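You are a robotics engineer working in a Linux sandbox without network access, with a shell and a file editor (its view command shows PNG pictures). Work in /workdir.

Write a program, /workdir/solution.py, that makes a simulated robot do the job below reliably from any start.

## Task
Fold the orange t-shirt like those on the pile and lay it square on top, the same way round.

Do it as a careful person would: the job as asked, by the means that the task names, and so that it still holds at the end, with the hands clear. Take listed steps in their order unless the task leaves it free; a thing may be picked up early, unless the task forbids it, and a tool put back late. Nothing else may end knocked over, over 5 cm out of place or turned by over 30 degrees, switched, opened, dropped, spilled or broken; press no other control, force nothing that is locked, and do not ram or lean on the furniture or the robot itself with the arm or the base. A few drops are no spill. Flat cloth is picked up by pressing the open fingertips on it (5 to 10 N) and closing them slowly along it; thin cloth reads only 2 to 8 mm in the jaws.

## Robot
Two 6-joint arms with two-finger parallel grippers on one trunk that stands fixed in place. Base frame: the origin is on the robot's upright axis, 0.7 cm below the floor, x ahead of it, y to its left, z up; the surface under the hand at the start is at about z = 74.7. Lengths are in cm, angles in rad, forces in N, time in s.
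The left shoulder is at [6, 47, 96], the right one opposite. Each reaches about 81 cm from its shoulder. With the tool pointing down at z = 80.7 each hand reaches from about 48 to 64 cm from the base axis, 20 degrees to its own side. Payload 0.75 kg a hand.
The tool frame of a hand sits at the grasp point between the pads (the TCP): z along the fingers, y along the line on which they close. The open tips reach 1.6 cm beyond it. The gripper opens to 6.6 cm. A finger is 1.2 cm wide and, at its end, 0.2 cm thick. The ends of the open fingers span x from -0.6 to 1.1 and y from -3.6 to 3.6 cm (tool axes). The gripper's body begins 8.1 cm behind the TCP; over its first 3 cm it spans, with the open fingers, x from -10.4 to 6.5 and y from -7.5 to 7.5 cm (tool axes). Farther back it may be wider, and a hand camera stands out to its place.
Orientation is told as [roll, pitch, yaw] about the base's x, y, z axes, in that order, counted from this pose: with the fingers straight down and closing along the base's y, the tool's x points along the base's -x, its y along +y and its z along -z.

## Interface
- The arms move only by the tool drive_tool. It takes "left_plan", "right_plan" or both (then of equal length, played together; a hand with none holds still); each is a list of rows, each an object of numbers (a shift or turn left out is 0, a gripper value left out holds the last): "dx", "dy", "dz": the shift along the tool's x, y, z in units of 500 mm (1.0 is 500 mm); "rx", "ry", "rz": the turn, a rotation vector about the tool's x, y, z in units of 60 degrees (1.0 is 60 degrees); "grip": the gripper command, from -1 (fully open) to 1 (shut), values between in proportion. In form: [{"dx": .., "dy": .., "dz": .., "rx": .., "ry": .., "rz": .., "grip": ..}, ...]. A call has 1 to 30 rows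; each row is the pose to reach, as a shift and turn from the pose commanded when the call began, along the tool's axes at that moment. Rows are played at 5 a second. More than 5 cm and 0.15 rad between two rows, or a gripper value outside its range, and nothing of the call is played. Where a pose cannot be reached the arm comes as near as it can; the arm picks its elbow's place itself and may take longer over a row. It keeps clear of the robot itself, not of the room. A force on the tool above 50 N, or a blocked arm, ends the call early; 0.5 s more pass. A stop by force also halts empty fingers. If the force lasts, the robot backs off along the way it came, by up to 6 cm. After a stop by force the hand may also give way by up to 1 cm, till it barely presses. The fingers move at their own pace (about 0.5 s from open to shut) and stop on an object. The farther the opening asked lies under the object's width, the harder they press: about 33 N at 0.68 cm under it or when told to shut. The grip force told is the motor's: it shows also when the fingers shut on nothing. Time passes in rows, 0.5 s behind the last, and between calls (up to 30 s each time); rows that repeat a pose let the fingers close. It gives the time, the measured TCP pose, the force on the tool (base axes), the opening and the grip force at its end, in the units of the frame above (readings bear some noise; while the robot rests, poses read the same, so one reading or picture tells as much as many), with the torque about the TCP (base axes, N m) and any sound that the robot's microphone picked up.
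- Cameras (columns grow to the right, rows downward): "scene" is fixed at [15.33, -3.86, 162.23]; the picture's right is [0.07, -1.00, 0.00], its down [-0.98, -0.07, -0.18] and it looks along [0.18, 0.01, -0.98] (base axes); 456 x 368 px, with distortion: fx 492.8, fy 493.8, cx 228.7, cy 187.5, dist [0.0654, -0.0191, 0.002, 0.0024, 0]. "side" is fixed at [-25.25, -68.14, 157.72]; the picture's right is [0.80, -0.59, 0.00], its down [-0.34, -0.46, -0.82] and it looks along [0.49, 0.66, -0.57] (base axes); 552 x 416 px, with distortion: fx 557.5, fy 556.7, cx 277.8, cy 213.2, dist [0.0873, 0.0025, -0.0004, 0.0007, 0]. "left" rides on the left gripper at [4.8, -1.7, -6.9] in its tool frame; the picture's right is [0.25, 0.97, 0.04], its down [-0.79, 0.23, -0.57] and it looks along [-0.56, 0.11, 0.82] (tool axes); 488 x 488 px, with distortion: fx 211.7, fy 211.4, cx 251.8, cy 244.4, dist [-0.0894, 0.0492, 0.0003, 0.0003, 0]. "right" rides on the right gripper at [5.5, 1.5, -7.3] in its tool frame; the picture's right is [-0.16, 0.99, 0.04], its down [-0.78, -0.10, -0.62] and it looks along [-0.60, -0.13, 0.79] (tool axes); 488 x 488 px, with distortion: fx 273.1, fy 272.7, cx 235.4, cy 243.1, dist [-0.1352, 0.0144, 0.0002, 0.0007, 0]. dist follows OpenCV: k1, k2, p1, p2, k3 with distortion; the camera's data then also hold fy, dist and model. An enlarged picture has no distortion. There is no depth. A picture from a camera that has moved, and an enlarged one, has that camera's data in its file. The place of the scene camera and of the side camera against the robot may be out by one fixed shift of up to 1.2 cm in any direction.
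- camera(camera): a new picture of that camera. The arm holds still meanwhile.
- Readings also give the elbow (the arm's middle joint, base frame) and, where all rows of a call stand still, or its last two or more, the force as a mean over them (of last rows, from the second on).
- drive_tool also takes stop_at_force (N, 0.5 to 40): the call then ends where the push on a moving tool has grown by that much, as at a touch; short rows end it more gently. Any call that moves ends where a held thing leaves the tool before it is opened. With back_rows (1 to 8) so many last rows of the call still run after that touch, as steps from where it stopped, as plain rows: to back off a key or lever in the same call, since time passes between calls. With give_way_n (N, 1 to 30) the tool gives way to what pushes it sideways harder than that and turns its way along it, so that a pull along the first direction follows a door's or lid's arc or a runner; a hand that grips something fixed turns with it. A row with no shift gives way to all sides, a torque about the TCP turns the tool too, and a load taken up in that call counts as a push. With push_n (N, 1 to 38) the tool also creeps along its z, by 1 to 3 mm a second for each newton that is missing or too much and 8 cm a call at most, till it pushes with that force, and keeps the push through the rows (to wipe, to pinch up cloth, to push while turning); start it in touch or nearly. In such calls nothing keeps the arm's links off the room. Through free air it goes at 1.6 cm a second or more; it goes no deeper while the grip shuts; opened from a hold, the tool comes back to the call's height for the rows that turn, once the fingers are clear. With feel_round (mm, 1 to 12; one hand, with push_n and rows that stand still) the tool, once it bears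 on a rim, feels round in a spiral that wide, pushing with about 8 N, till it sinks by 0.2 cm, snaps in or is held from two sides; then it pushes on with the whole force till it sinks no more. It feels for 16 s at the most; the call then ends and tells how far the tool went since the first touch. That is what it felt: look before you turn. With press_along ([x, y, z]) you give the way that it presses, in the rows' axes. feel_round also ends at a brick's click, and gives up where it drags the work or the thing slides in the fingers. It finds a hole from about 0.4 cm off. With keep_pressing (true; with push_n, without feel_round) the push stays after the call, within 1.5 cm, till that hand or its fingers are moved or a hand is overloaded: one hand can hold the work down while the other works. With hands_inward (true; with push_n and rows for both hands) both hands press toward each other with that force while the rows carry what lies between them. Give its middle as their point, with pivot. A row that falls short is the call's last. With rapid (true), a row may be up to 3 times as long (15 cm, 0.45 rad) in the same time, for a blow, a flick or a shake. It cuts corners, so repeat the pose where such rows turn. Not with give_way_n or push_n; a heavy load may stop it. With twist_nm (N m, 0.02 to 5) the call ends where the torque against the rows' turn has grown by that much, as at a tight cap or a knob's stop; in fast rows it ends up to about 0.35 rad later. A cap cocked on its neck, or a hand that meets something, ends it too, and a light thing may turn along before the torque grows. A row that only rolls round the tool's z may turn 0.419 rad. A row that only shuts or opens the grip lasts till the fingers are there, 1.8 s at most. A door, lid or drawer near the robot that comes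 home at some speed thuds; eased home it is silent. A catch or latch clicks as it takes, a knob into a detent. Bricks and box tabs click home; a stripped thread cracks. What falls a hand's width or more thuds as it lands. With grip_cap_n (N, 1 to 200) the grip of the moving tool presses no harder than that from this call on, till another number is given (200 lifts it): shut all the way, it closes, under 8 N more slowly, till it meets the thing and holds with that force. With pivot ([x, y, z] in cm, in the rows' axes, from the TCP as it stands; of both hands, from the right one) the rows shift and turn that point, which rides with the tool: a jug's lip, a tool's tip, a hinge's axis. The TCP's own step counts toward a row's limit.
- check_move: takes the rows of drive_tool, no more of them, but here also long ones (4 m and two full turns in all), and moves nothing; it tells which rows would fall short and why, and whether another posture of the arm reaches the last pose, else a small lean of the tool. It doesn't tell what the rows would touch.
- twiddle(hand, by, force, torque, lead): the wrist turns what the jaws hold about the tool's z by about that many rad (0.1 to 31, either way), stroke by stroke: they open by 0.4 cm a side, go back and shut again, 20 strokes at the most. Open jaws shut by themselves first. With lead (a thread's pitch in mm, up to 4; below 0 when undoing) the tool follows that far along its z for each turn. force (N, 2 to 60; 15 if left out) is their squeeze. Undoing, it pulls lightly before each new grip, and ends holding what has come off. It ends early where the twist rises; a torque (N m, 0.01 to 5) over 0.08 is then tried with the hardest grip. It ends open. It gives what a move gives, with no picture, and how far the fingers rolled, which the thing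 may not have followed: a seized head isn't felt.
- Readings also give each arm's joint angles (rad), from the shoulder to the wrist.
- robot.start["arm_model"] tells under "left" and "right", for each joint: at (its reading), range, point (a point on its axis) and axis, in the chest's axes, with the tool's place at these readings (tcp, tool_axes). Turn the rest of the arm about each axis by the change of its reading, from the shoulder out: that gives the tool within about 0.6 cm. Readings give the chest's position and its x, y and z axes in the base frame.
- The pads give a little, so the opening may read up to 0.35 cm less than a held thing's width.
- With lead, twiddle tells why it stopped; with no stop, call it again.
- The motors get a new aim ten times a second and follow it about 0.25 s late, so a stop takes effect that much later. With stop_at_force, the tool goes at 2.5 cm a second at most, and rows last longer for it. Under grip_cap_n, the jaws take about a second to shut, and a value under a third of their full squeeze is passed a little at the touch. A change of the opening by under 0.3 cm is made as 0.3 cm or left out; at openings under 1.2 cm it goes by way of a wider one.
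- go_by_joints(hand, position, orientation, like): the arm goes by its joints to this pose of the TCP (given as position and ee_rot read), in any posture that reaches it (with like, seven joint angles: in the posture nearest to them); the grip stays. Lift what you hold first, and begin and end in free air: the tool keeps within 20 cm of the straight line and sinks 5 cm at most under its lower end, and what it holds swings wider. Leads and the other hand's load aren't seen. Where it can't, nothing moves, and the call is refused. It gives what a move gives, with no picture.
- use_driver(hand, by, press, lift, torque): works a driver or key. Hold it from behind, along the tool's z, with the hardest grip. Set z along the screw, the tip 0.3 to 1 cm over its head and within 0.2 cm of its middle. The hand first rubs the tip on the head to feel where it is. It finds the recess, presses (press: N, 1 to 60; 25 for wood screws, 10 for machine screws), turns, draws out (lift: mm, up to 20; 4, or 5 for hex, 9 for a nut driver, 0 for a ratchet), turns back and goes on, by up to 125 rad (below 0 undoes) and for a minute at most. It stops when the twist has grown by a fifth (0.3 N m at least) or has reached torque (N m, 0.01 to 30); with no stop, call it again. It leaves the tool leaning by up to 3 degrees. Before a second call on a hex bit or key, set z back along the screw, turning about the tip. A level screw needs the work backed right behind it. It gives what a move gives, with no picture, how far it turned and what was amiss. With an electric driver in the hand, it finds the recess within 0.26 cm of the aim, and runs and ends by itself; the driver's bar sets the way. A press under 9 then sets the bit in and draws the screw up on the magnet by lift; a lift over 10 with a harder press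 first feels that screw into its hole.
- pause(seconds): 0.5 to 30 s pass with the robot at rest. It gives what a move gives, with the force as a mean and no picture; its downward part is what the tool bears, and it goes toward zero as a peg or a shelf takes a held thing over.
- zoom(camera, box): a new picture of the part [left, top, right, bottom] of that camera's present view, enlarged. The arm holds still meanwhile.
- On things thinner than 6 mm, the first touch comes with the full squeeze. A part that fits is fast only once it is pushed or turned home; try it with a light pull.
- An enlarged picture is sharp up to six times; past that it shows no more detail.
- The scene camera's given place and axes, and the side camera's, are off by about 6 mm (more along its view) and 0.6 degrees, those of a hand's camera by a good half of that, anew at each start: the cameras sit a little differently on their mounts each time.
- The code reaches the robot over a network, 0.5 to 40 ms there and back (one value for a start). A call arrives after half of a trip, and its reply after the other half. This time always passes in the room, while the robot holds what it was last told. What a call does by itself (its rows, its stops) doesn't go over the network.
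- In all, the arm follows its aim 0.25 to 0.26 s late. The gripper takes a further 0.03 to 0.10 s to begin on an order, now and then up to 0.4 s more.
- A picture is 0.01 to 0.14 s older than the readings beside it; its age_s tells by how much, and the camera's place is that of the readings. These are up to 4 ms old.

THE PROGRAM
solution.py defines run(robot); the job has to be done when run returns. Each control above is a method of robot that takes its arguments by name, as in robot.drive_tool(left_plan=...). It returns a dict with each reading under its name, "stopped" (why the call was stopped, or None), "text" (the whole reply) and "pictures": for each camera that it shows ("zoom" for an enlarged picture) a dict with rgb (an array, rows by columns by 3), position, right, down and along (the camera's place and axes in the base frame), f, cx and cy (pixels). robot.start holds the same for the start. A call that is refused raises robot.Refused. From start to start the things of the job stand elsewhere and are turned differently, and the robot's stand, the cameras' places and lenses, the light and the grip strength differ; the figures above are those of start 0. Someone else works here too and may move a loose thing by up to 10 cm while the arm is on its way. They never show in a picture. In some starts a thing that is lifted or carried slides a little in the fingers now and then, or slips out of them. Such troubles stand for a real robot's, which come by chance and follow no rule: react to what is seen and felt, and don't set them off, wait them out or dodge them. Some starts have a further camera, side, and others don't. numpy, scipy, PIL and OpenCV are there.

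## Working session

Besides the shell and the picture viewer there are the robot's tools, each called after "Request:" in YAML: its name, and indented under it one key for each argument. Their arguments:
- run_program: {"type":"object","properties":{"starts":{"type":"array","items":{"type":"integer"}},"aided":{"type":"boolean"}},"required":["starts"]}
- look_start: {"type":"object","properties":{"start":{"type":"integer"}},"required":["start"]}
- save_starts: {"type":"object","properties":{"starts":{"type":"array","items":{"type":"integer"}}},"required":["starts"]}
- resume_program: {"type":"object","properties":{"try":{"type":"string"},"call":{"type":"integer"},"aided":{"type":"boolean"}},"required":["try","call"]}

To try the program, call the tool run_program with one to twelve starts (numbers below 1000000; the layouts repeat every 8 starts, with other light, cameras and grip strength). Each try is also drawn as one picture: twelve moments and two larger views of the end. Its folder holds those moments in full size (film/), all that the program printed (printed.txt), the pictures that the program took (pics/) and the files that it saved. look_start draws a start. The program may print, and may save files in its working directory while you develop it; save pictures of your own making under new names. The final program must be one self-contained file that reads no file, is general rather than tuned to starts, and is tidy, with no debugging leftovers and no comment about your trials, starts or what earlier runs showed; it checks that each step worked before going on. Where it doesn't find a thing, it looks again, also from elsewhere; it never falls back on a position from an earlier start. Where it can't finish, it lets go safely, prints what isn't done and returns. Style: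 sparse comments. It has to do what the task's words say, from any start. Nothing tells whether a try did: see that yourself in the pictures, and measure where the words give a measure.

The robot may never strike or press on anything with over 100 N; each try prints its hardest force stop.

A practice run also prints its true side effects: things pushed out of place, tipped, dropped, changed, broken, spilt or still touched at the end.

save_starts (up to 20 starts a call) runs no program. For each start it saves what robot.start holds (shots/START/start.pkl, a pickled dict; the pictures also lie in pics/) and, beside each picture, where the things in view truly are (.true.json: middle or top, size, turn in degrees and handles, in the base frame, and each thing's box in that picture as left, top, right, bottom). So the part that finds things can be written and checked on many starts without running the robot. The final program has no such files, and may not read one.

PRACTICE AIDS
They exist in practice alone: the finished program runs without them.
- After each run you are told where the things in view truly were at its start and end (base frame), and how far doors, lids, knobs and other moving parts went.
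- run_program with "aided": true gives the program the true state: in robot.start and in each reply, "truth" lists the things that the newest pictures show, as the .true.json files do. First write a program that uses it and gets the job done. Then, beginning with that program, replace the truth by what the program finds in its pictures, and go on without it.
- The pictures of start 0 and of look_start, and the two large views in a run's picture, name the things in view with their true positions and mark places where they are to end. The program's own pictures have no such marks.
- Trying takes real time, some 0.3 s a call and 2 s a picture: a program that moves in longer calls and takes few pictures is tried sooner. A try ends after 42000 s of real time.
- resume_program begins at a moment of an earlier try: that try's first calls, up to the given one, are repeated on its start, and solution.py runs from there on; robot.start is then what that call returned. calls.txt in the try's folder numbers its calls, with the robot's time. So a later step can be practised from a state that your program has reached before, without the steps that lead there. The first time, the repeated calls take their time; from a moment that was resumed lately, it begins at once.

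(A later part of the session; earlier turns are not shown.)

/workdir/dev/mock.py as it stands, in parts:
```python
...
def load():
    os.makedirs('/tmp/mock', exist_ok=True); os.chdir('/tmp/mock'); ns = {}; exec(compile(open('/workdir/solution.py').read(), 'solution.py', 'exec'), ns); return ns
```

View /workdir/m.png

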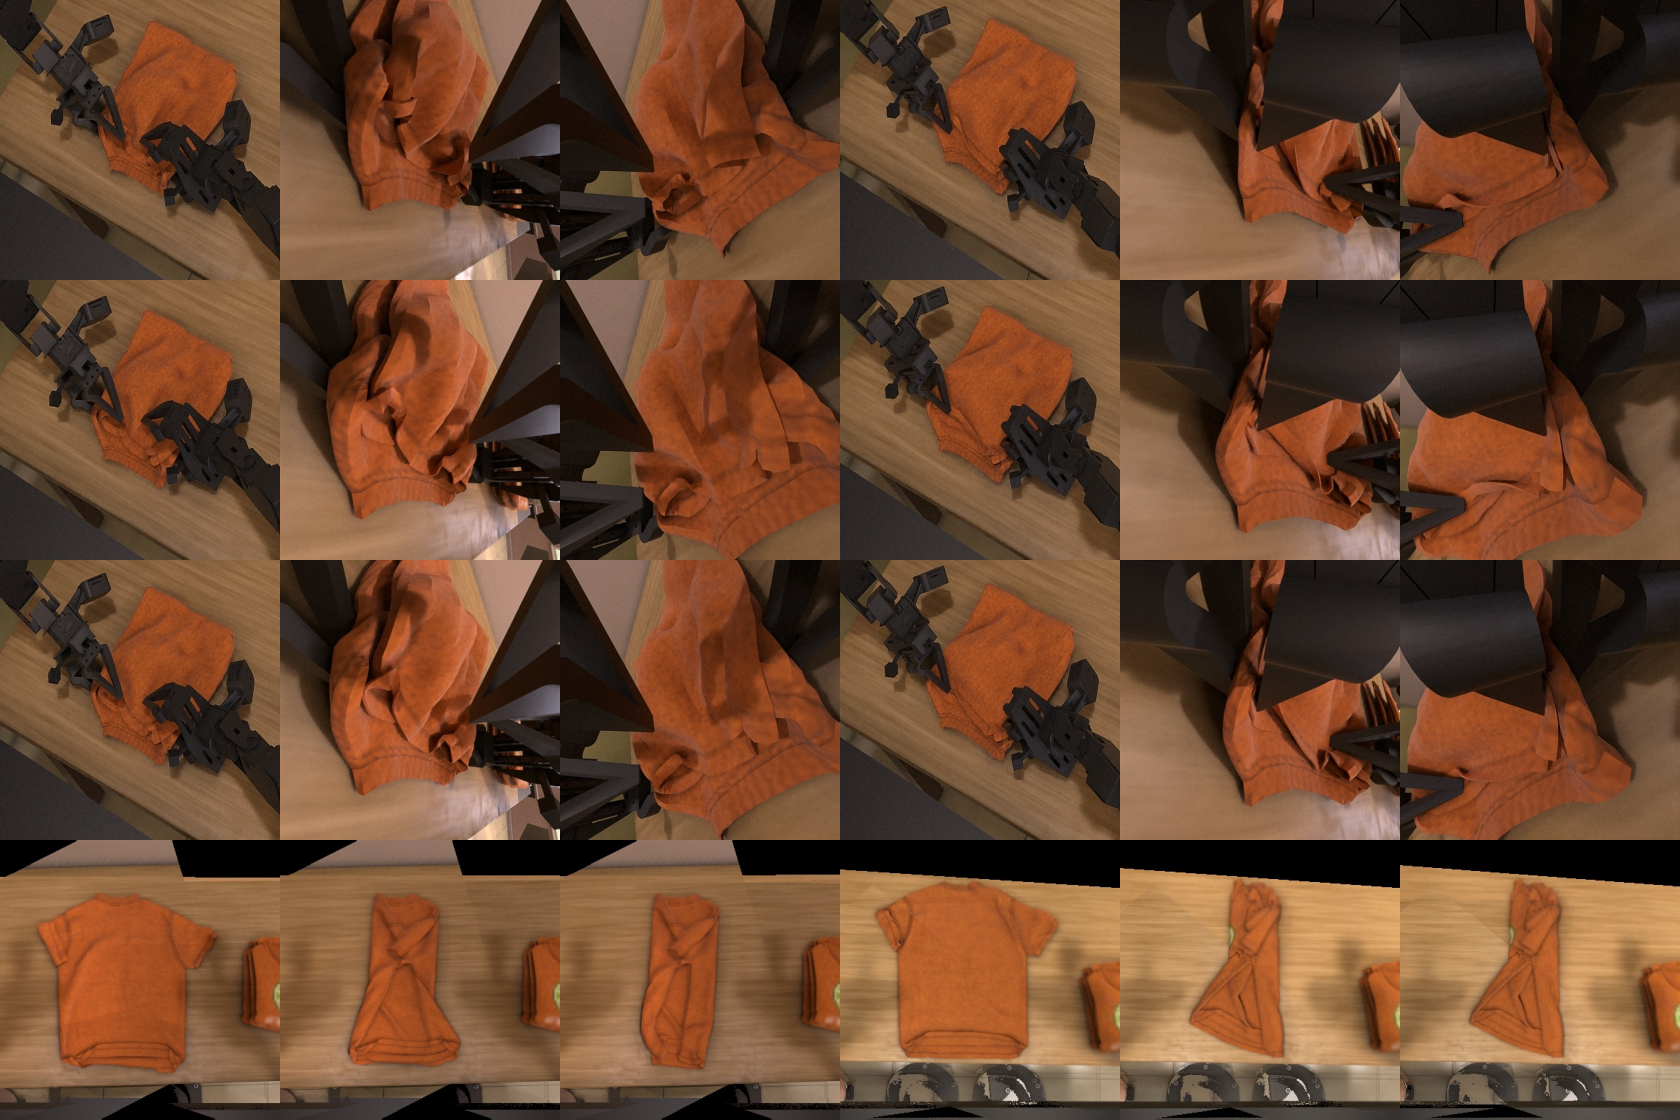

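```bash
cd /workdir/dev; python3 - <<'E'
import pickle,numpy as np,re
np.set_printoptions(precision=1,suppress=True,linewidth=220)
for s in range(121,128):
    T=pickle.load(open(f'/workdir/runs/053_start{s}/track.pkl','rb'))
    i0=max(i for i,t in enumerate(T) if t[6].get('rapid') and t[3][2]<82 and t[3][1]>10)
    out=[];cm=[]
    i=i0+1
    tip=lambda p,R: p+1.6*R[:,2]-np.copysign(.3,R[2,1])*R[:,1]
    while T[i][0]=='left' and T[i+1][0]=='right':
        l,r=T[i],T[i+1]; i+=2
        out.append(np.linalg.norm((tip(l[3],l[4])-tip(r[3],r[4]))[:2])); cm.append(np.linalg.norm((tip(*l[1][-1][:2])-tip(*r[1][-1][:2]))[:2]))
        out[-1]=np.linalg.norm((tip(l[3],l[1][-1][1])-tip(r[3],r[1][-1][1]))[:2])
    print(s,'seen',np.array(out)); print('    cmd ',np.array(cm))
E
cat unfold.py
```

```text
121 seen [10.3  9.9  9.   9.9 10.2 10.4 10.4 10.3 10.3 10.   9.9 10.3 10.3 10.3 10.1 10.5]
    cmd  [10.3 10.7 10.5 10.7 11.5 12.  12.2 12.5 12.9 10.7 10.5 11.1 11.3 11.7 12.1 12.5]
122 seen [12.4 12.2 11.5 12.4 12.7 13.  12.7 12.6 12.6 12.8]
    cmd  [12.8 13.4 13.3 13.4 14.5 15.3 15.8 16.5 17.3 18.1]
123 seen [11.1 10.7 10.1 10.9 11.  11.3 11.4 11.1 11.1 11.2]
    cmd  [11.2 11.8 11.6 11.8 12.6 13.4 13.8 14.2 14.9 15.5]
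124 seen [11.1 10.7  9.6 10.7 11.2 11.4 11.1 11.  11.  11.1]
    cmd  [11.2 11.6 11.4 11.6 12.4 12.9 13.  13.5 14.  14.6]
125 seen [12.9 12.7 11.7 12.3 12.8 13.1 12.8 12.7 12.8 12.9 12.3 12.4 12.9 13.1 12.8 12.6 12.6 12.7]
    cmd  [12.8 13.4 13.3 13.4 14.5 15.1 15.4 16.1 16.8 17.4 13.4 13.3 14.3 14.8 15.1 15.6 16.4 17.2]
126 seen [11.5 11.3 10.2 10.8 11.6 12.  11.9 11.8 11.9 11.9 11.2 11.4 11.7 12.  11.8 11.7 11.8]
    cmd  [11.7 12.4 12.4 12.4 14.1 14.9 15.4 16.  16.6 17.2 12.4 12.4 13.5 14.2 14.7 15.4 16.1]
127 seen [10.7 10.7 10.3 11.2 11.1 11.5 11.2 10.9 11.1 11.2 11.  11.  11.3 11.4 11.4 11.2 11.  11.2 11.  11.2 11.1 11.2 11.2 11.2 11.1 11.3]
    cmd  [11.4 11.9 11.9 11.9 12.6 13.4 13.9 14.6 15.6 16.5 11.9 11.8 12.6 13.1 13.5 14.1 14.9 15.8 11.9 11.6 12.  12.4 13.1 13.8 14.4 15. ]
HANG = 55
HEM_SPAN = 28
APART = np.array([.5, -.5])


class Spreader(Bench):
    """Getting the shirt to lie open and face down, its hem towards the robot."""

    def grip_at(self, sight, tip):
        way = sight.inward(tip, 5)
        return tip + BITE * way, way

    def spare(self, hand, sight, tip):
        """How well the hand gets to a tip; negative if it cannot pinch there, or has kept missing there."""
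        spot, way = self.grip_at(sight, tip)
        hopeless = (depth_inside(self.table, spot) < 1.5 or depth_inside(self.pile.corners(), [spot, spot - 5 * way]).max() > -4.5
                    or sum(distance(spot, miss) < 3.5 for miss in self.misses) > 2)
        return -1 if hopeless or self.pinch_rot(hand, spot, way) is None else 71 - distance(spot, hand.shoulder[:2])

    def trail(self, hand, sight, tip):
        """Lift the shirt by one tip and lower it halfway, so that its lowest tip lies free; gives the way it went."""
        self.pinch({hand: self.grip_at(sight, tip)}, gap=5.6)
        start, way = np.array([max(self.near_edge(0) + 16, 40), -4 * hand.side]), np.array([0, hand.side])
        rot = upright(hand.outward(start))
        self.carry(*({hand: pose} for pose in (
            (hand.pos + 22 * UP, upright(hand.yaw)), (at(start, self.z + HANG + 6), rot), (None, None),
            (at(start, self.z + HANG - 1), rot), (at(start + 25 * way, self.z + HANG - 24), rot))))
        return way

    def drop(self, hand, way):
        self.carry({hand: (at(hand.pos[:2] + (10 if hand is self.left else 2) * way, self.z + 9), None)})
        self.let_go([hand], JAWS)
        self.lead = -way

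    def pair(self, xs, ys, heights):
        """Poses of both hands with their fingertips at these places over the table."""
        places = np.broadcast_arrays(xs, ys, heights)
        return {h: (np.array([x, y, self.z + TIP + height]), upright(h.turned)) for h, x, y, height in zip(self.hands, *places)}

    def line_of_hands(self):
        return wrap(heading(self.left.pos - self.right.pos) - np.pi / 2)

    def wheel(self, centre, span, height, angle=0):
        """Raise both hands and turn the line between them, till it runs across that heading."""
        a, b = (h.pos[:2] for h in self.hands)
        first, last = np.array([*(a + b) / 2, distance(a, b), self.line_of_hands()]), np.array([*centre, span, angle])
        stages = [{}, {}, {}, {}]
        for hand in self.hands:
            shares = np.array([0, .3, .65, 1])
            spots = [p[:2] + hand.side * p[2] / 2 * frame(p[3])[1] for p in first + np.outer(shares, last - first)]
            rolls = np.interp(shares, (0, 1), [wrap(hand.yaw - hand.outward(spots[0])), wrap(hand.turned - hand.outward(spots[-1]))])
            for stage, spot, roll, level in zip(stages, spots, rolls, (14, .72 * height, height, height)):
                stage[hand] = at(spot, max(hand.pos[2], self.z + TIP + level)), upright(hand.outward(spot) + roll)
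        self.carry(*stages)

    def lay_taut(self):
        """Stretch the held shirt between the hands and lay it down towards the robot."""
        for hand in self.hands:
            hand.turned = np.clip(wrap(hand.yaw - self.line_of_hands() + hand.side * .6), -1.1, 1.1) - hand.side * .6
        self.wheel((57, 0), 38, 42)
        for span in np.arange(42, 58, 3):
            self.carry(self.pair(57, span * APART, 42))
            reached = distance(self.left.seen_pos, self.right.seen_pos)
            log('span %.1f reached %.1f' % (span, reached))  #D
            if span - reached > 2.6:
                break
        self.peek('taut')  #D
        ys, near = (reached - 1) * APART, max(self.near_edge(-25, 25) + 4, 28.5)
        self.carry(*(self.pair(x, ys, height) for x, height in ((70, 39), (58, 27), (near + 6, 6), (near + 1, 3), (near, 1.8))), rapid=True)
        self.let_go(self.hands)
        self.lead = np.array([1, 0])

    def spread(self, hand, sight, tip):
        """Hold the shirt by this tip and by the one that then hangs lowest, and lay it down taut."""
        other = self.right if hand is self.left else self.left
        self.park([other])
        way = self.trail(hand, sight, tip)
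        sight = self.glance('trail')
        tip = min(sight.tips(), key=lambda p: p @ way)
        if self.spare(other, sight, tip) < 0 or distance(tip, hand.pos[:2]) < 14:
            return self.drop(hand, way)
        self.pinch({other: self.grip_at(sight, tip)}, gap=5.6)
        self.lay_taut()

    def take_tips(self, sight, tips):
        """Pinch the first tip with the left hand and the second with the right; False if they cannot."""
        ahead, abreast = unit(tips[0] - tips[1])
        if abreast < -.25 or min(self.spare(h, sight, tip) for h, tip in zip(self.hands, tips)) < 0:
            return False
        grips = {h: self.grip_at(sight, tip) for h, tip in zip(self.hands, tips)}
        if abreast < .35:
            near = self.right if ahead > 0 else self.left
            self.pinch({near: grips.pop(near)}, gap=5.2)
            self.carry({near: (near.pos + [1, 8 * near.side, 5], None)})
        self.pinch(grips, gap=5.2)
        return True

    def lay_by_hem(self):
        """Hang the shirt from its hem corners, swing it out and lay it down towards the robot."""
        for hand in self.hands:
            hand.turned = np.copysign(np.pi / 2, wrap(hand.yaw - self.line_of_hands()))
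        x = self.hem_line + 2.8
        self.wheel((54, 0), HEM_SPAN + 1.5, 52)
        self.peek('hung')  #D
        path = (54, 52), (54, 52), *[(69.5, 49.5)] * 2, (57.5, 32.5), (x + 5, 6.5), (x + 1, 3.5)
        self.carry(*(self.pair(x, (HEM_SPAN + .03 * height) * APART, height) for x, height in path), step=5.3, rapid=True)
        self.rig.steer(self.pair(x, HEM_SPAN * APART, 1.5), step=2)

    def change_hands(self):
        """Set the hem down along the line between the arms, and let each hand take the other's corner."""
        xs = np.array([54, max(self.near_edge(-3, 20) + 5, 30)])
        for hand, x in zip(self.hands, xs):
            out = hand.outward((x, -2))
            hand.turned = out + np.clip(np.copysign(np.pi / 2, wrap(hand.yaw - self.line_of_hands())) - np.pi / 2 - out, -2.4, 2.4)
        self.wheel((xs.mean(), 19), np.ptp(xs), 46, -np.pi / 2)
        self.carry(self.pair(xs, 22, 21), self.pair(xs, 3, 5), self.pair(xs, -2, 1.8))
        self.let_go(self.hands)
        sight = self.look('across')
        tips = [min(sight.tips(), key=lambda tip: distance(tip, (x, -5))) for x in (xs[1] - 3, xs[0] + 3)]
        expect(distance(*tips) > 20 and self.take_tips(sight, tips), 'the hem corners do not lie free')

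    def open_out(self, face_up):
        """With the hem corners in hand, lay the shirt flat on its front."""
        if not face_up:
            self.lay_by_hem()
        if face_up or self.glance('face').face_up:
            self.change_hands()
            self.lay_by_hem()
        self.rig.move({h: [(None, None, opening(2.5)), (h.pos + [-1.5, 3.5 * h.side, .5], None)] for h in self.hands}, step=1.2)
        self.let_go(self.hands)
        self.lead = np.array([1, 0])

    def loosen(self, sight, sides):
        """One step towards two known corners that the hands can take."""
        def nearer(tip):
            return max(self.hands, key=lambda h: self.spare(h, sight, tip) + .01 * h.side * tip[1])

        def handy(tips):
            return [tip for tip in tips if self.spare(nearer(tip), sight, tip) > 0]
        cuffs, tips = handy(side.cuff for side in sides), handy(sight.tips()) or handy(outline(sight.mask)[::4 * SCALE])
        expect(tips, 'the shirt lies out of reach', Failed)
        if self.lead is None and not cuffs:
            hand = self.left if self.spare(self.left, sight, tips[0]) > 3 else nearer(tips[0])
            return self.drop(hand, self.trail(hand, sight, tips[0]))
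        tip = cuffs[0] if cuffs else max(tips[:5], key=lambda t: t @ self.lead)
        self.spread(nearer(tip), sight, tip)
```

```bash
cd /workdir/dev; for f in ../runs/05[012]_*/log.txt; do grep -m1 -H MISPLACED $f | cut -c9-150; done; cat scene.py shirt.py
```

```text
PRINT_OFFSET, PRINT_RADIUS = 3.6, 4.5
PATCH = np.moveaxis(np.mgrid[15:-15:-1 / 8, 15:-15:-1 / 8], 0, -1)


def chroma(rgb):
    logs = np.log(blur(rgb, .15) + 4)
    return logs[..., :2] - logs[..., 1:]


def frame(angle):
    return np.array([[np.cos(angle), np.sin(angle)], [-np.sin(angle), np.cos(angle)]])


def middle(mask):
    return GRID[mask].mean(0).astype(float)


def hull(points):
    return cv2.convexHull(np.float32(points))[:, 0].astype(float)


def depth_inside(corners, points):
    """How far points lie inside a convex polygon (negative: outside)."""
    edges = np.roll(corners, -1, 0) - corners
    normals = edges[:, ::-1] * [-1, 1] / np.linalg.norm(edges, axis=1, keepdims=True)
    normals *= np.sign(np.sum(normals * (corners.mean(0) - corners), axis=1, keepdims=True))
    return (np.asarray(points) @ normals.T - np.sum(normals * corners, axis=1)).min(-1)


def find_table(views, spots):
    """Corners of the table: its grain is alike in all views only as far as its top goes."""
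    agree, weight = np.zeros((2, *GRID.shape[:2]), 'f4')
    for i, a in enumerate(views):
        for b in views[:i]:
            agree += a.grain * b.grain
            weight += (a.grain ** 2 + b.grain ** 2) / 2 * (a.bare & b.bare)
    inner = polygon(hull(spots))
    slopes = np.concatenate([np.stack(np.gradient(v.grain), -1)[inner & v.bare] for v in views])
    axes = frame(wrap(heading(np.linalg.eigh(slopes.T @ slopes)[1][:, 1]), np.pi / 2))
    local, held = GRID @ axes.T, spots @ axes.T
    low, high = np.percentile(held, [8, 92], axis=0)
    steps = sum(np.linalg.norm(np.gradient(blur(np.log(v.rgb + 4), .3), axis=(0, 1)), axis=(0, 3)) * morph(v.rgb.max(2) > 0, cv2.MORPH_ERODE, 1.2)
                for v in views)
    limits = np.zeros((2, 2))
    for k in (0, 1):
        band = (local[..., 1 - k] > low[1 - k]) & (local[..., 1 - k] < high[1 - k])
        for j, (sign, begin) in enumerate(((-1, low[k]), (1, high[k]))):
            bins = np.floor(2 * sign * (local[..., k] - begin)).astype(int) + 8
            use = band & (bins >= 0)
            a, w, step = (np.convolve(np.bincount(bins[use], v[use], 400), np.ones(3), 'same') for v in (agree, weight, steps))
            end = 8 + np.argmax(((a < .3 * w) | (w < 20))[8:])
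            limits[j, k] = begin + sign * (end - 15.5 + np.argmax(step[end - 8:end + 8])) / 2
    return np.array([[limits[i, 0], limits[j, 1]] for i, j in ((0, 0), (1, 0), (1, 1), (0, 1))]) @ axes


class Block:
    """A stack of folded cloth as an upright box; angle is the heading of its collar end."""

    def __init__(self, centre, angle, length, width, height, guessed=False):
        self.centre, self.angle = np.array(centre, float), angle
        self.length, self.width, self.height = length, width, height
        self.axes, self.guessed = frame(angle), guessed

    @property
    def pose(self):
        return Pose(*self.centre, self.angle)

    def moved(self, pose, guessed=True):
        return Block(pose.origin, pose.angle, self.length, self.width, self.height, guessed)

    def corners(self, margin=0):
        half = np.array([self.length, self.width]) / 2 + margin
        return self.centre + np.array([[1, 1], [-1, 1], [-1, -1], [1, -1]]) * half @ self.axes

    def shadow(self, view, z, margin=0):
        """The part of the table that the block hides from a view."""
        eye, corners = view.place()[0], self.corners(margin)
        return hull([*corners, *(eye[:2] + (corners - eye[:2]) * (eye[2] - z) / (eye[2] - z - self.height - margin))])


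def rim(view, mask):
    """Points where mask borders on bare table in a view."""
    edge = morph(mask, cv2.MORPH_DILATE, .2) & ~mask
    return GRID[edge & view.clear][::2].astype(float)


def fit_block(views, z, guess, spread, reach=3.5):
    """The block whose outline suits all views best, and the share of the outline that lies on it."""
    start = np.array([*guess.centre, guess.angle, guess.length, guess.width, guess.height])
    x = start
    for reach, noise in ((reach, 1.), (2., .3)):
        rims = []
        for view in views:
            points = rim(view, view.cloth)
            points = points[depth_inside(Block(x[:2], *x[2:]).shadow(view, z), points) > -reach]
            rims.append(points[depth_inside(hull([*points, x[:2]]), points) < 3 * noise] if len(points) > 10 else points)

        def gaps(x):
            block = Block(x[:2], *x[2:])
            return np.concatenate([depth_inside(block.shadow(v, z), points) + .1 for v, points in zip(views, rims)])

        def residuals(x):
            g = gaps(x) / noise
            return np.concatenate([.3 * g / (1 + g ** 2) ** .4, (x - start) / spread])
        x = least_squares(residuals, x, diff_step=1e-3, x_scale=[1, 1, .1, 1, 1, 1], max_nfev=25).x
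    g = gaps(x)
    return Block(x[:2], *x[2:]), np.sum(abs(g) < .7) / (len(g) + 20)


def limes(view, z, height):
    """Middles and radii of the whole, round green prints that a view shows, taken to lie at height."""
    eye, found = view.place()[0], []
    shrink = (eye[2] - z - height) / (eye[2] - z)
    for blob in blobs(view.print, 35):
        centre, radius = cv2.minEnclosingCircle(np.float32(outline(blob)))
        if area(blob) > .72 * np.pi * radius ** 2 and view.cloth[morph(blob, cv2.MORPH_DILATE, .4)].all():
            found.append((eye[:2] + (middle(blob) - eye[:2]) * shrink, np.sqrt(area(blob) / np.pi) * shrink))
    return found


def print_centre(view, within):
    """Middle of the round print, also where the picture's border cuts it; None if too little of it shows."""
    for blob in blobs(morph(view.print, cv2.MORPH_CLOSE, 1) & within, 18):
        ring = outline(polygon(hull(outline(blob))))
        ring = ring[sample(morph(view.seen, cv2.MORPH_ERODE, 1) * 1., ring) > .5]
        return least_squares(lambda centre: distance(ring, centre) - PRINT_RADIUS, middle(blob)).x


def find_block(views, z, like, near=None):
    """A folded shirt of about the size `like`, found by its print; None if no view shows one."""
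    inside = np.any([v.cloth for v in views], 0) & ~np.any([v.clear for v in views], 0)
    spots, best = [], (None, .4)
    for lime, radius in (found for view in views for found in limes(view, z, like.height)):
        if any(distance(lime, s) < 3 for s in spots) or (near is not None and distance(lime, near) > 18):
            continue
        spots.append(lime)

        def placed(angle):
            return Block(lime + PRINT_OFFSET * frame(angle)[0], angle, like.length, like.width, like.height)

        def cover(block):
            return 2 * inside[polygon(block.corners())].mean() - inside[polygon(block.corners(2))].mean()
        block = fit_block(views, z, max(map(placed, np.arange(0, 2 * np.pi, .1)), key=cover), [5, 5, .5, 2, 2, 1])[0]
        angle = block.angle + np.pi / 2 * np.round(wrap(heading(block.centre - lime) - block.angle) / (np.pi / 2))
        guess = Block(block.centre, wrap(angle), like.length, like.width, like.height)
        block, quality = fit_block(views, z, guess, [5, 5, .5, 1, 1, .5])
        if quality > best[1]:
            best = block, quality
    return best[0]


def follow_block(views, z, pile):
    """Where the pile stands with the shirt on it, given about where it should."""
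    inside = np.any([v.cloth for v in views], 0) & ~np.any([v.clear for v in views], 0) & polygon(pile.corners(10))
    guesses = [Block(centre, pile.angle + spin, pile.length, pile.width, pile.height + 2.5)
               for centre in (pile.centre, middle(inside | polygon(pile.corners(-9)))) for spin in (0, -.4, .4)]
    block, quality = max((fit_block(views, z, guess, [5, 5, .5, .5, .5, .7]) for guess in guesses), key=lambda fit: fit[1])
    log('follow', quality, block.length, block.width, block.height)  #D
    return pile.moved(block.pose, False) if quality > .3 else None


def relief(views, z, pose):
    """Heights over the table on the patch round a pose: those at which the views agree best."""
    heights, scores = np.arange(0, 15, .15), []
    for images in map(np.array, zip(*(view.weave(pose.world(PATCH), z + heights) for view in views))):
        count = np.count_nonzero(images, axis=0)
        scores.append(cv2.GaussianBlur((images.sum(0) ** 2 - (images ** 2).sum(0)) / np.maximum(count * (count - 1), 2), (0, 0), 4.5))
    return ndimage.median_filter(heights[np.argmax(scores, 0)], 11)


class Sight:
    """What one round of views shows of the shirt."""

    def __init__(self, views, z, table, pile=None):
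        self.views = views
        free = [v.seen & ~polygon(pile.shadow(v, z, .8)) if pile else v.seen for v in views]
        cloth = np.any([v.cloth & f for v, f in zip(views, free)], 0) & ~np.any([v.clear for v in views], 0)
        cloth &= morph(table, cv2.MORPH_DILATE, 6)
        parts = [b for b in blobs(morph(morph(cloth, cv2.MORPH_OPEN, .3), cv2.MORPH_CLOSE, 1), 15) if area(b & table) > 15]
        self.mask = ndimage.binary_fill_holes(parts[0]) if parts else cloth & False
        self.face_up = max(area((v.green | v.print) & f & self.mask) for v, f in zip(views, free)) > 15
        self.area = area(self.mask)
        self.depth = blur(ndimage.distance_transform_edt(self.mask) - ndimage.distance_transform_edt(~self.mask), .3) / SCALE

    def inward(self, xy, radius):
        """Direction into the cloth at a point of its outline."""
        return unit(middle((distance(GRID, xy) < radius) & self.mask) - xy)

    def tips(self):
        """Corners of the outline, the sharpest first."""
        points = outline(self.mask)
        filled = sample(cv2.filter2D(self.mask.astype('f4'), -1, disc(3) / disc(3).sum()), points)
        rank = np.argsort(np.argsort(filled))
        peaks = np.flatnonzero(rank == ndimage.minimum_filter1d(rank, 6 * SCALE, mode='wrap'))
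        return points[peaks[np.argsort(rank[peaks])][:13]]

    def edge(self, start, way):
        """The last point of the cloth on a ray that starts inside it."""
        points = start + np.outer(np.arange(0, 40, .1), way)
        return points[np.argmax(sample(self.depth, points) < 0)]

    def sides_at(self, pose, places):
        """For each place along the shirt, how far the cloth goes across: to the near side and to the far side."""
        return np.array([[pose.local(self.edge(pose.world([a, 0]), s * pose.axes[1]))[1] for s in (1, -1)] for a in places])

    def ends_at(self, pose, places, start):
        """For each place across the shirt, how far the cloth goes along: to the collar's end and to the other."""
        return np.array([[pose.local(self.edge(pose.world([start, c]), s * pose.axes[0]))[0] for s in (1, -1)] for c in places])
# Half of the flat shirt: along (from the neck towards the collar's side) and across.
NAPE, NECK, SHOULDER, CUFF, UNDERCUFF, ARMPIT, HEM, HEM_MIDDLE = HALF = np.array(
    [[-1.5, 0], [0, 5.3], [-4.8, 14.7], [-14, 26.3], [-21, 21], [-19.8, 17], [-46.6, 16.5], [-46.6, 0]])
ROOM = np.array([[0, 27], [-22, 27], [-22, 17], HEM])


class Pose:
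    """Where the shirt lies: its neck, and the heading from the hem to the neck."""

    def __init__(self, x, y, angle):
        self.origin, self.angle, self.axes = np.array([x, y]), wrap(angle), frame(angle)

    def world(self, points):
        return self.origin + np.asarray(points) @ self.axes

    def local(self, points):
        return (np.asarray(points) - self.origin) @ self.axes.T

    def shifted(self, ahead, aside=0, spin=0):
        return Pose(*self.world([ahead, aside]), self.angle + spin)

    def arc(self, goal, spin):
        """Poses on the arc that leads to a point while turning by spin, its heading in their frame, and its curvature."""
        course, length = heading(goal - self.origin) - spin / 2, distance(goal, self.origin) / np.sinc(spin / 2 / np.pi)
        poses = [Pose(*self.origin + t * length * np.sinc(t * spin / 2 / np.pi) * frame(course + t * spin / 2)[0], self.angle + t * spin)
                 for t in np.linspace(0, 1, int(max(length / 1.5, abs(spin) / .11)) + 2)]
        return poses, course - self.angle, spin / max(length, .1)


def along(corners, side=1):
    """Points one centimetre apart on a run of the half outline, each with its outward normal."""
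    rows = []
    for a, b in zip(corners, corners[1:]):
        count = max(1, int(round(distance(a, b))))
        rows += [[a + (b - a) * (i + .5) / count, unit(b - a)[::-1] * [1, -1]] for i in range(count)]
    return np.array(rows) * [1, side]


def misfit(sight, pose, marks):
    """Distance of each mark from the outline, the more where the outline faces another way."""
    points, normals = pose.world(marks[:, 0]), marks[:, 1] @ pose.axes
    facing = (sample(sight.depth, points - normals) - sample(sight.depth, points + normals)) / 2
    return np.hypot(sample(sight.depth, points), 2 * (1 - facing))


def refine(sight, pose, marks):
    x = [*pose.origin, pose.angle]
    for noise in (2, .8):
        x = least_squares(lambda x: sample(sight.depth, Pose(*x).world(marks[:, 0])), x, loss='cauchy', f_scale=noise,
                          x_scale=[1, 1, .04], diff_step=1e-3, max_nfev=30).x
    return Pose(*x)


class Side:
    """One side of the shirt, from its hem corner to its cuff; sign is that of its across values."""

    def __init__(self, pose, sign, cuff, hem, sleeve):
        self.pose, self.sign, self.cuff, self.hem, self.sleeve = pose, sign, cuff, hem, sleeve


def find_sides(sight):
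    """Stretches of the outline that run straight from a corner to an armpit and on round a sleeve."""
    ring = ndimage.gaussian_filter1d(outline(sight.mask), 2, axis=0, mode='wrap')
    sides = []
    for tip in sight.tips():
        for way in (1, -1):
            run = np.roll(ring, -np.argmin(distance(ring, tip)), 0)[::way]
            lengths = np.cumsum(distance(run, np.roll(run, 1, 0)))
            run = np.column_stack([np.interp(np.arange(0, 60, .5), lengths, values) for values in run.T])
            seam = run[10:36]
            axis = np.linalg.svd(seam - seam.mean(0))[2][0]
            axes = frame(heading(axis * np.sign(axis @ (seam[-1] - seam[0]))))
            sign = -np.sign(np.sum(sample(sight.depth, seam + axes[1]) - sample(sight.depth, seam - axes[1])))
            corner = seam.mean(0) + axes[0] * ((tip - seam.mean(0)) @ axes[0])
            pose = Pose(*(corner - HEM * [1, sign] @ axes), heading(axes[0]))
            a, c = (pose.local(run) * [1, sign]).T
            top = 44 + np.argmax((c + .25 * a)[44:105])
            armpit = np.argmax(c[42:74] - c[32:64] > 3) + 32
            straight = np.ptp(c[10:36]) < 1.5 and -5 < c[0] - HEM[1] < 2.5
            sleeve = c[armpit + 10] - c[armpit] > 3 and top - armpit < 44 and 21 < c[top] < 33 and -28 < a[top] < -7
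            if straight and sleeve and all(distance(run[top], s.cuff) > 4 or s.sign != sign for s in sides):
                sides.append(Side(pose, sign, run[top], tip, run[top + 10]))
    return sides


class Body:
    """A shirt whose hem and side seams lie flat; lists hold its left and its right part, seen from the hem."""

    def __init__(self, sight, pose, marks):
        self.pose = pose
        ring = outline(sight.mask)
        a, c = pose.local(ring).T
        self.hems = [ring[np.argmax(s * c - a - 99 * (a > -36))] for s in (1, -1)]
        self.cuffs = [ring[np.argmax(s * c + .25 * a - 99 * (a < -28))] for s in (1, -1)]
        self.spans = abs(pose.local(self.cuffs)[:, 1])
        shoulders = np.concatenate([along([NECK, SHOULDER], s) for s in (1, -1)])
        self.lacking = -sample(sight.depth, pose.world(shoulders[:, 0])).reshape(2, -1).mean(1)
        tops = sight.ends_at(pose, np.outer((1, -1), (4, 5, 6, 12, 13, 14)).ravel(), -24)[:, 0].reshape(2, 2, 3).mean(2)
        self.slopes = tops[:, 0] - tops[:, 1]
        self.surplus = area(sight.mask & ~morph(polygon(pose.world([*ROOM, *ROOM[::-1] * [1, -1]])), cv2.MORPH_DILATE, 2))
        self.fit = np.mean(misfit(sight, pose, marks) < 1.8) - self.surplus / 200


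def find_body(sight):
    """The flat body between two corners that lie a hem's width apart, or None."""
    marks = np.concatenate([along([ARMPIT - [6, 0], HEM, HEM_MIDDLE], s) for s in (1, -1)])
    bodies = []
    for left, right in permutations(sight.tips(), 2):
        if 26 < distance(left, right) < 39:
            angle = heading(left - right) - np.pi / 2
            bodies.append(Body(sight, refine(sight, Pose(*(left + right) / 2 - HEM[0] * frame(angle)[0], angle), marks), marks))
    return max((body for body in bodies if body.fit > .55), key=lambda body: body.fit, default=None)
```

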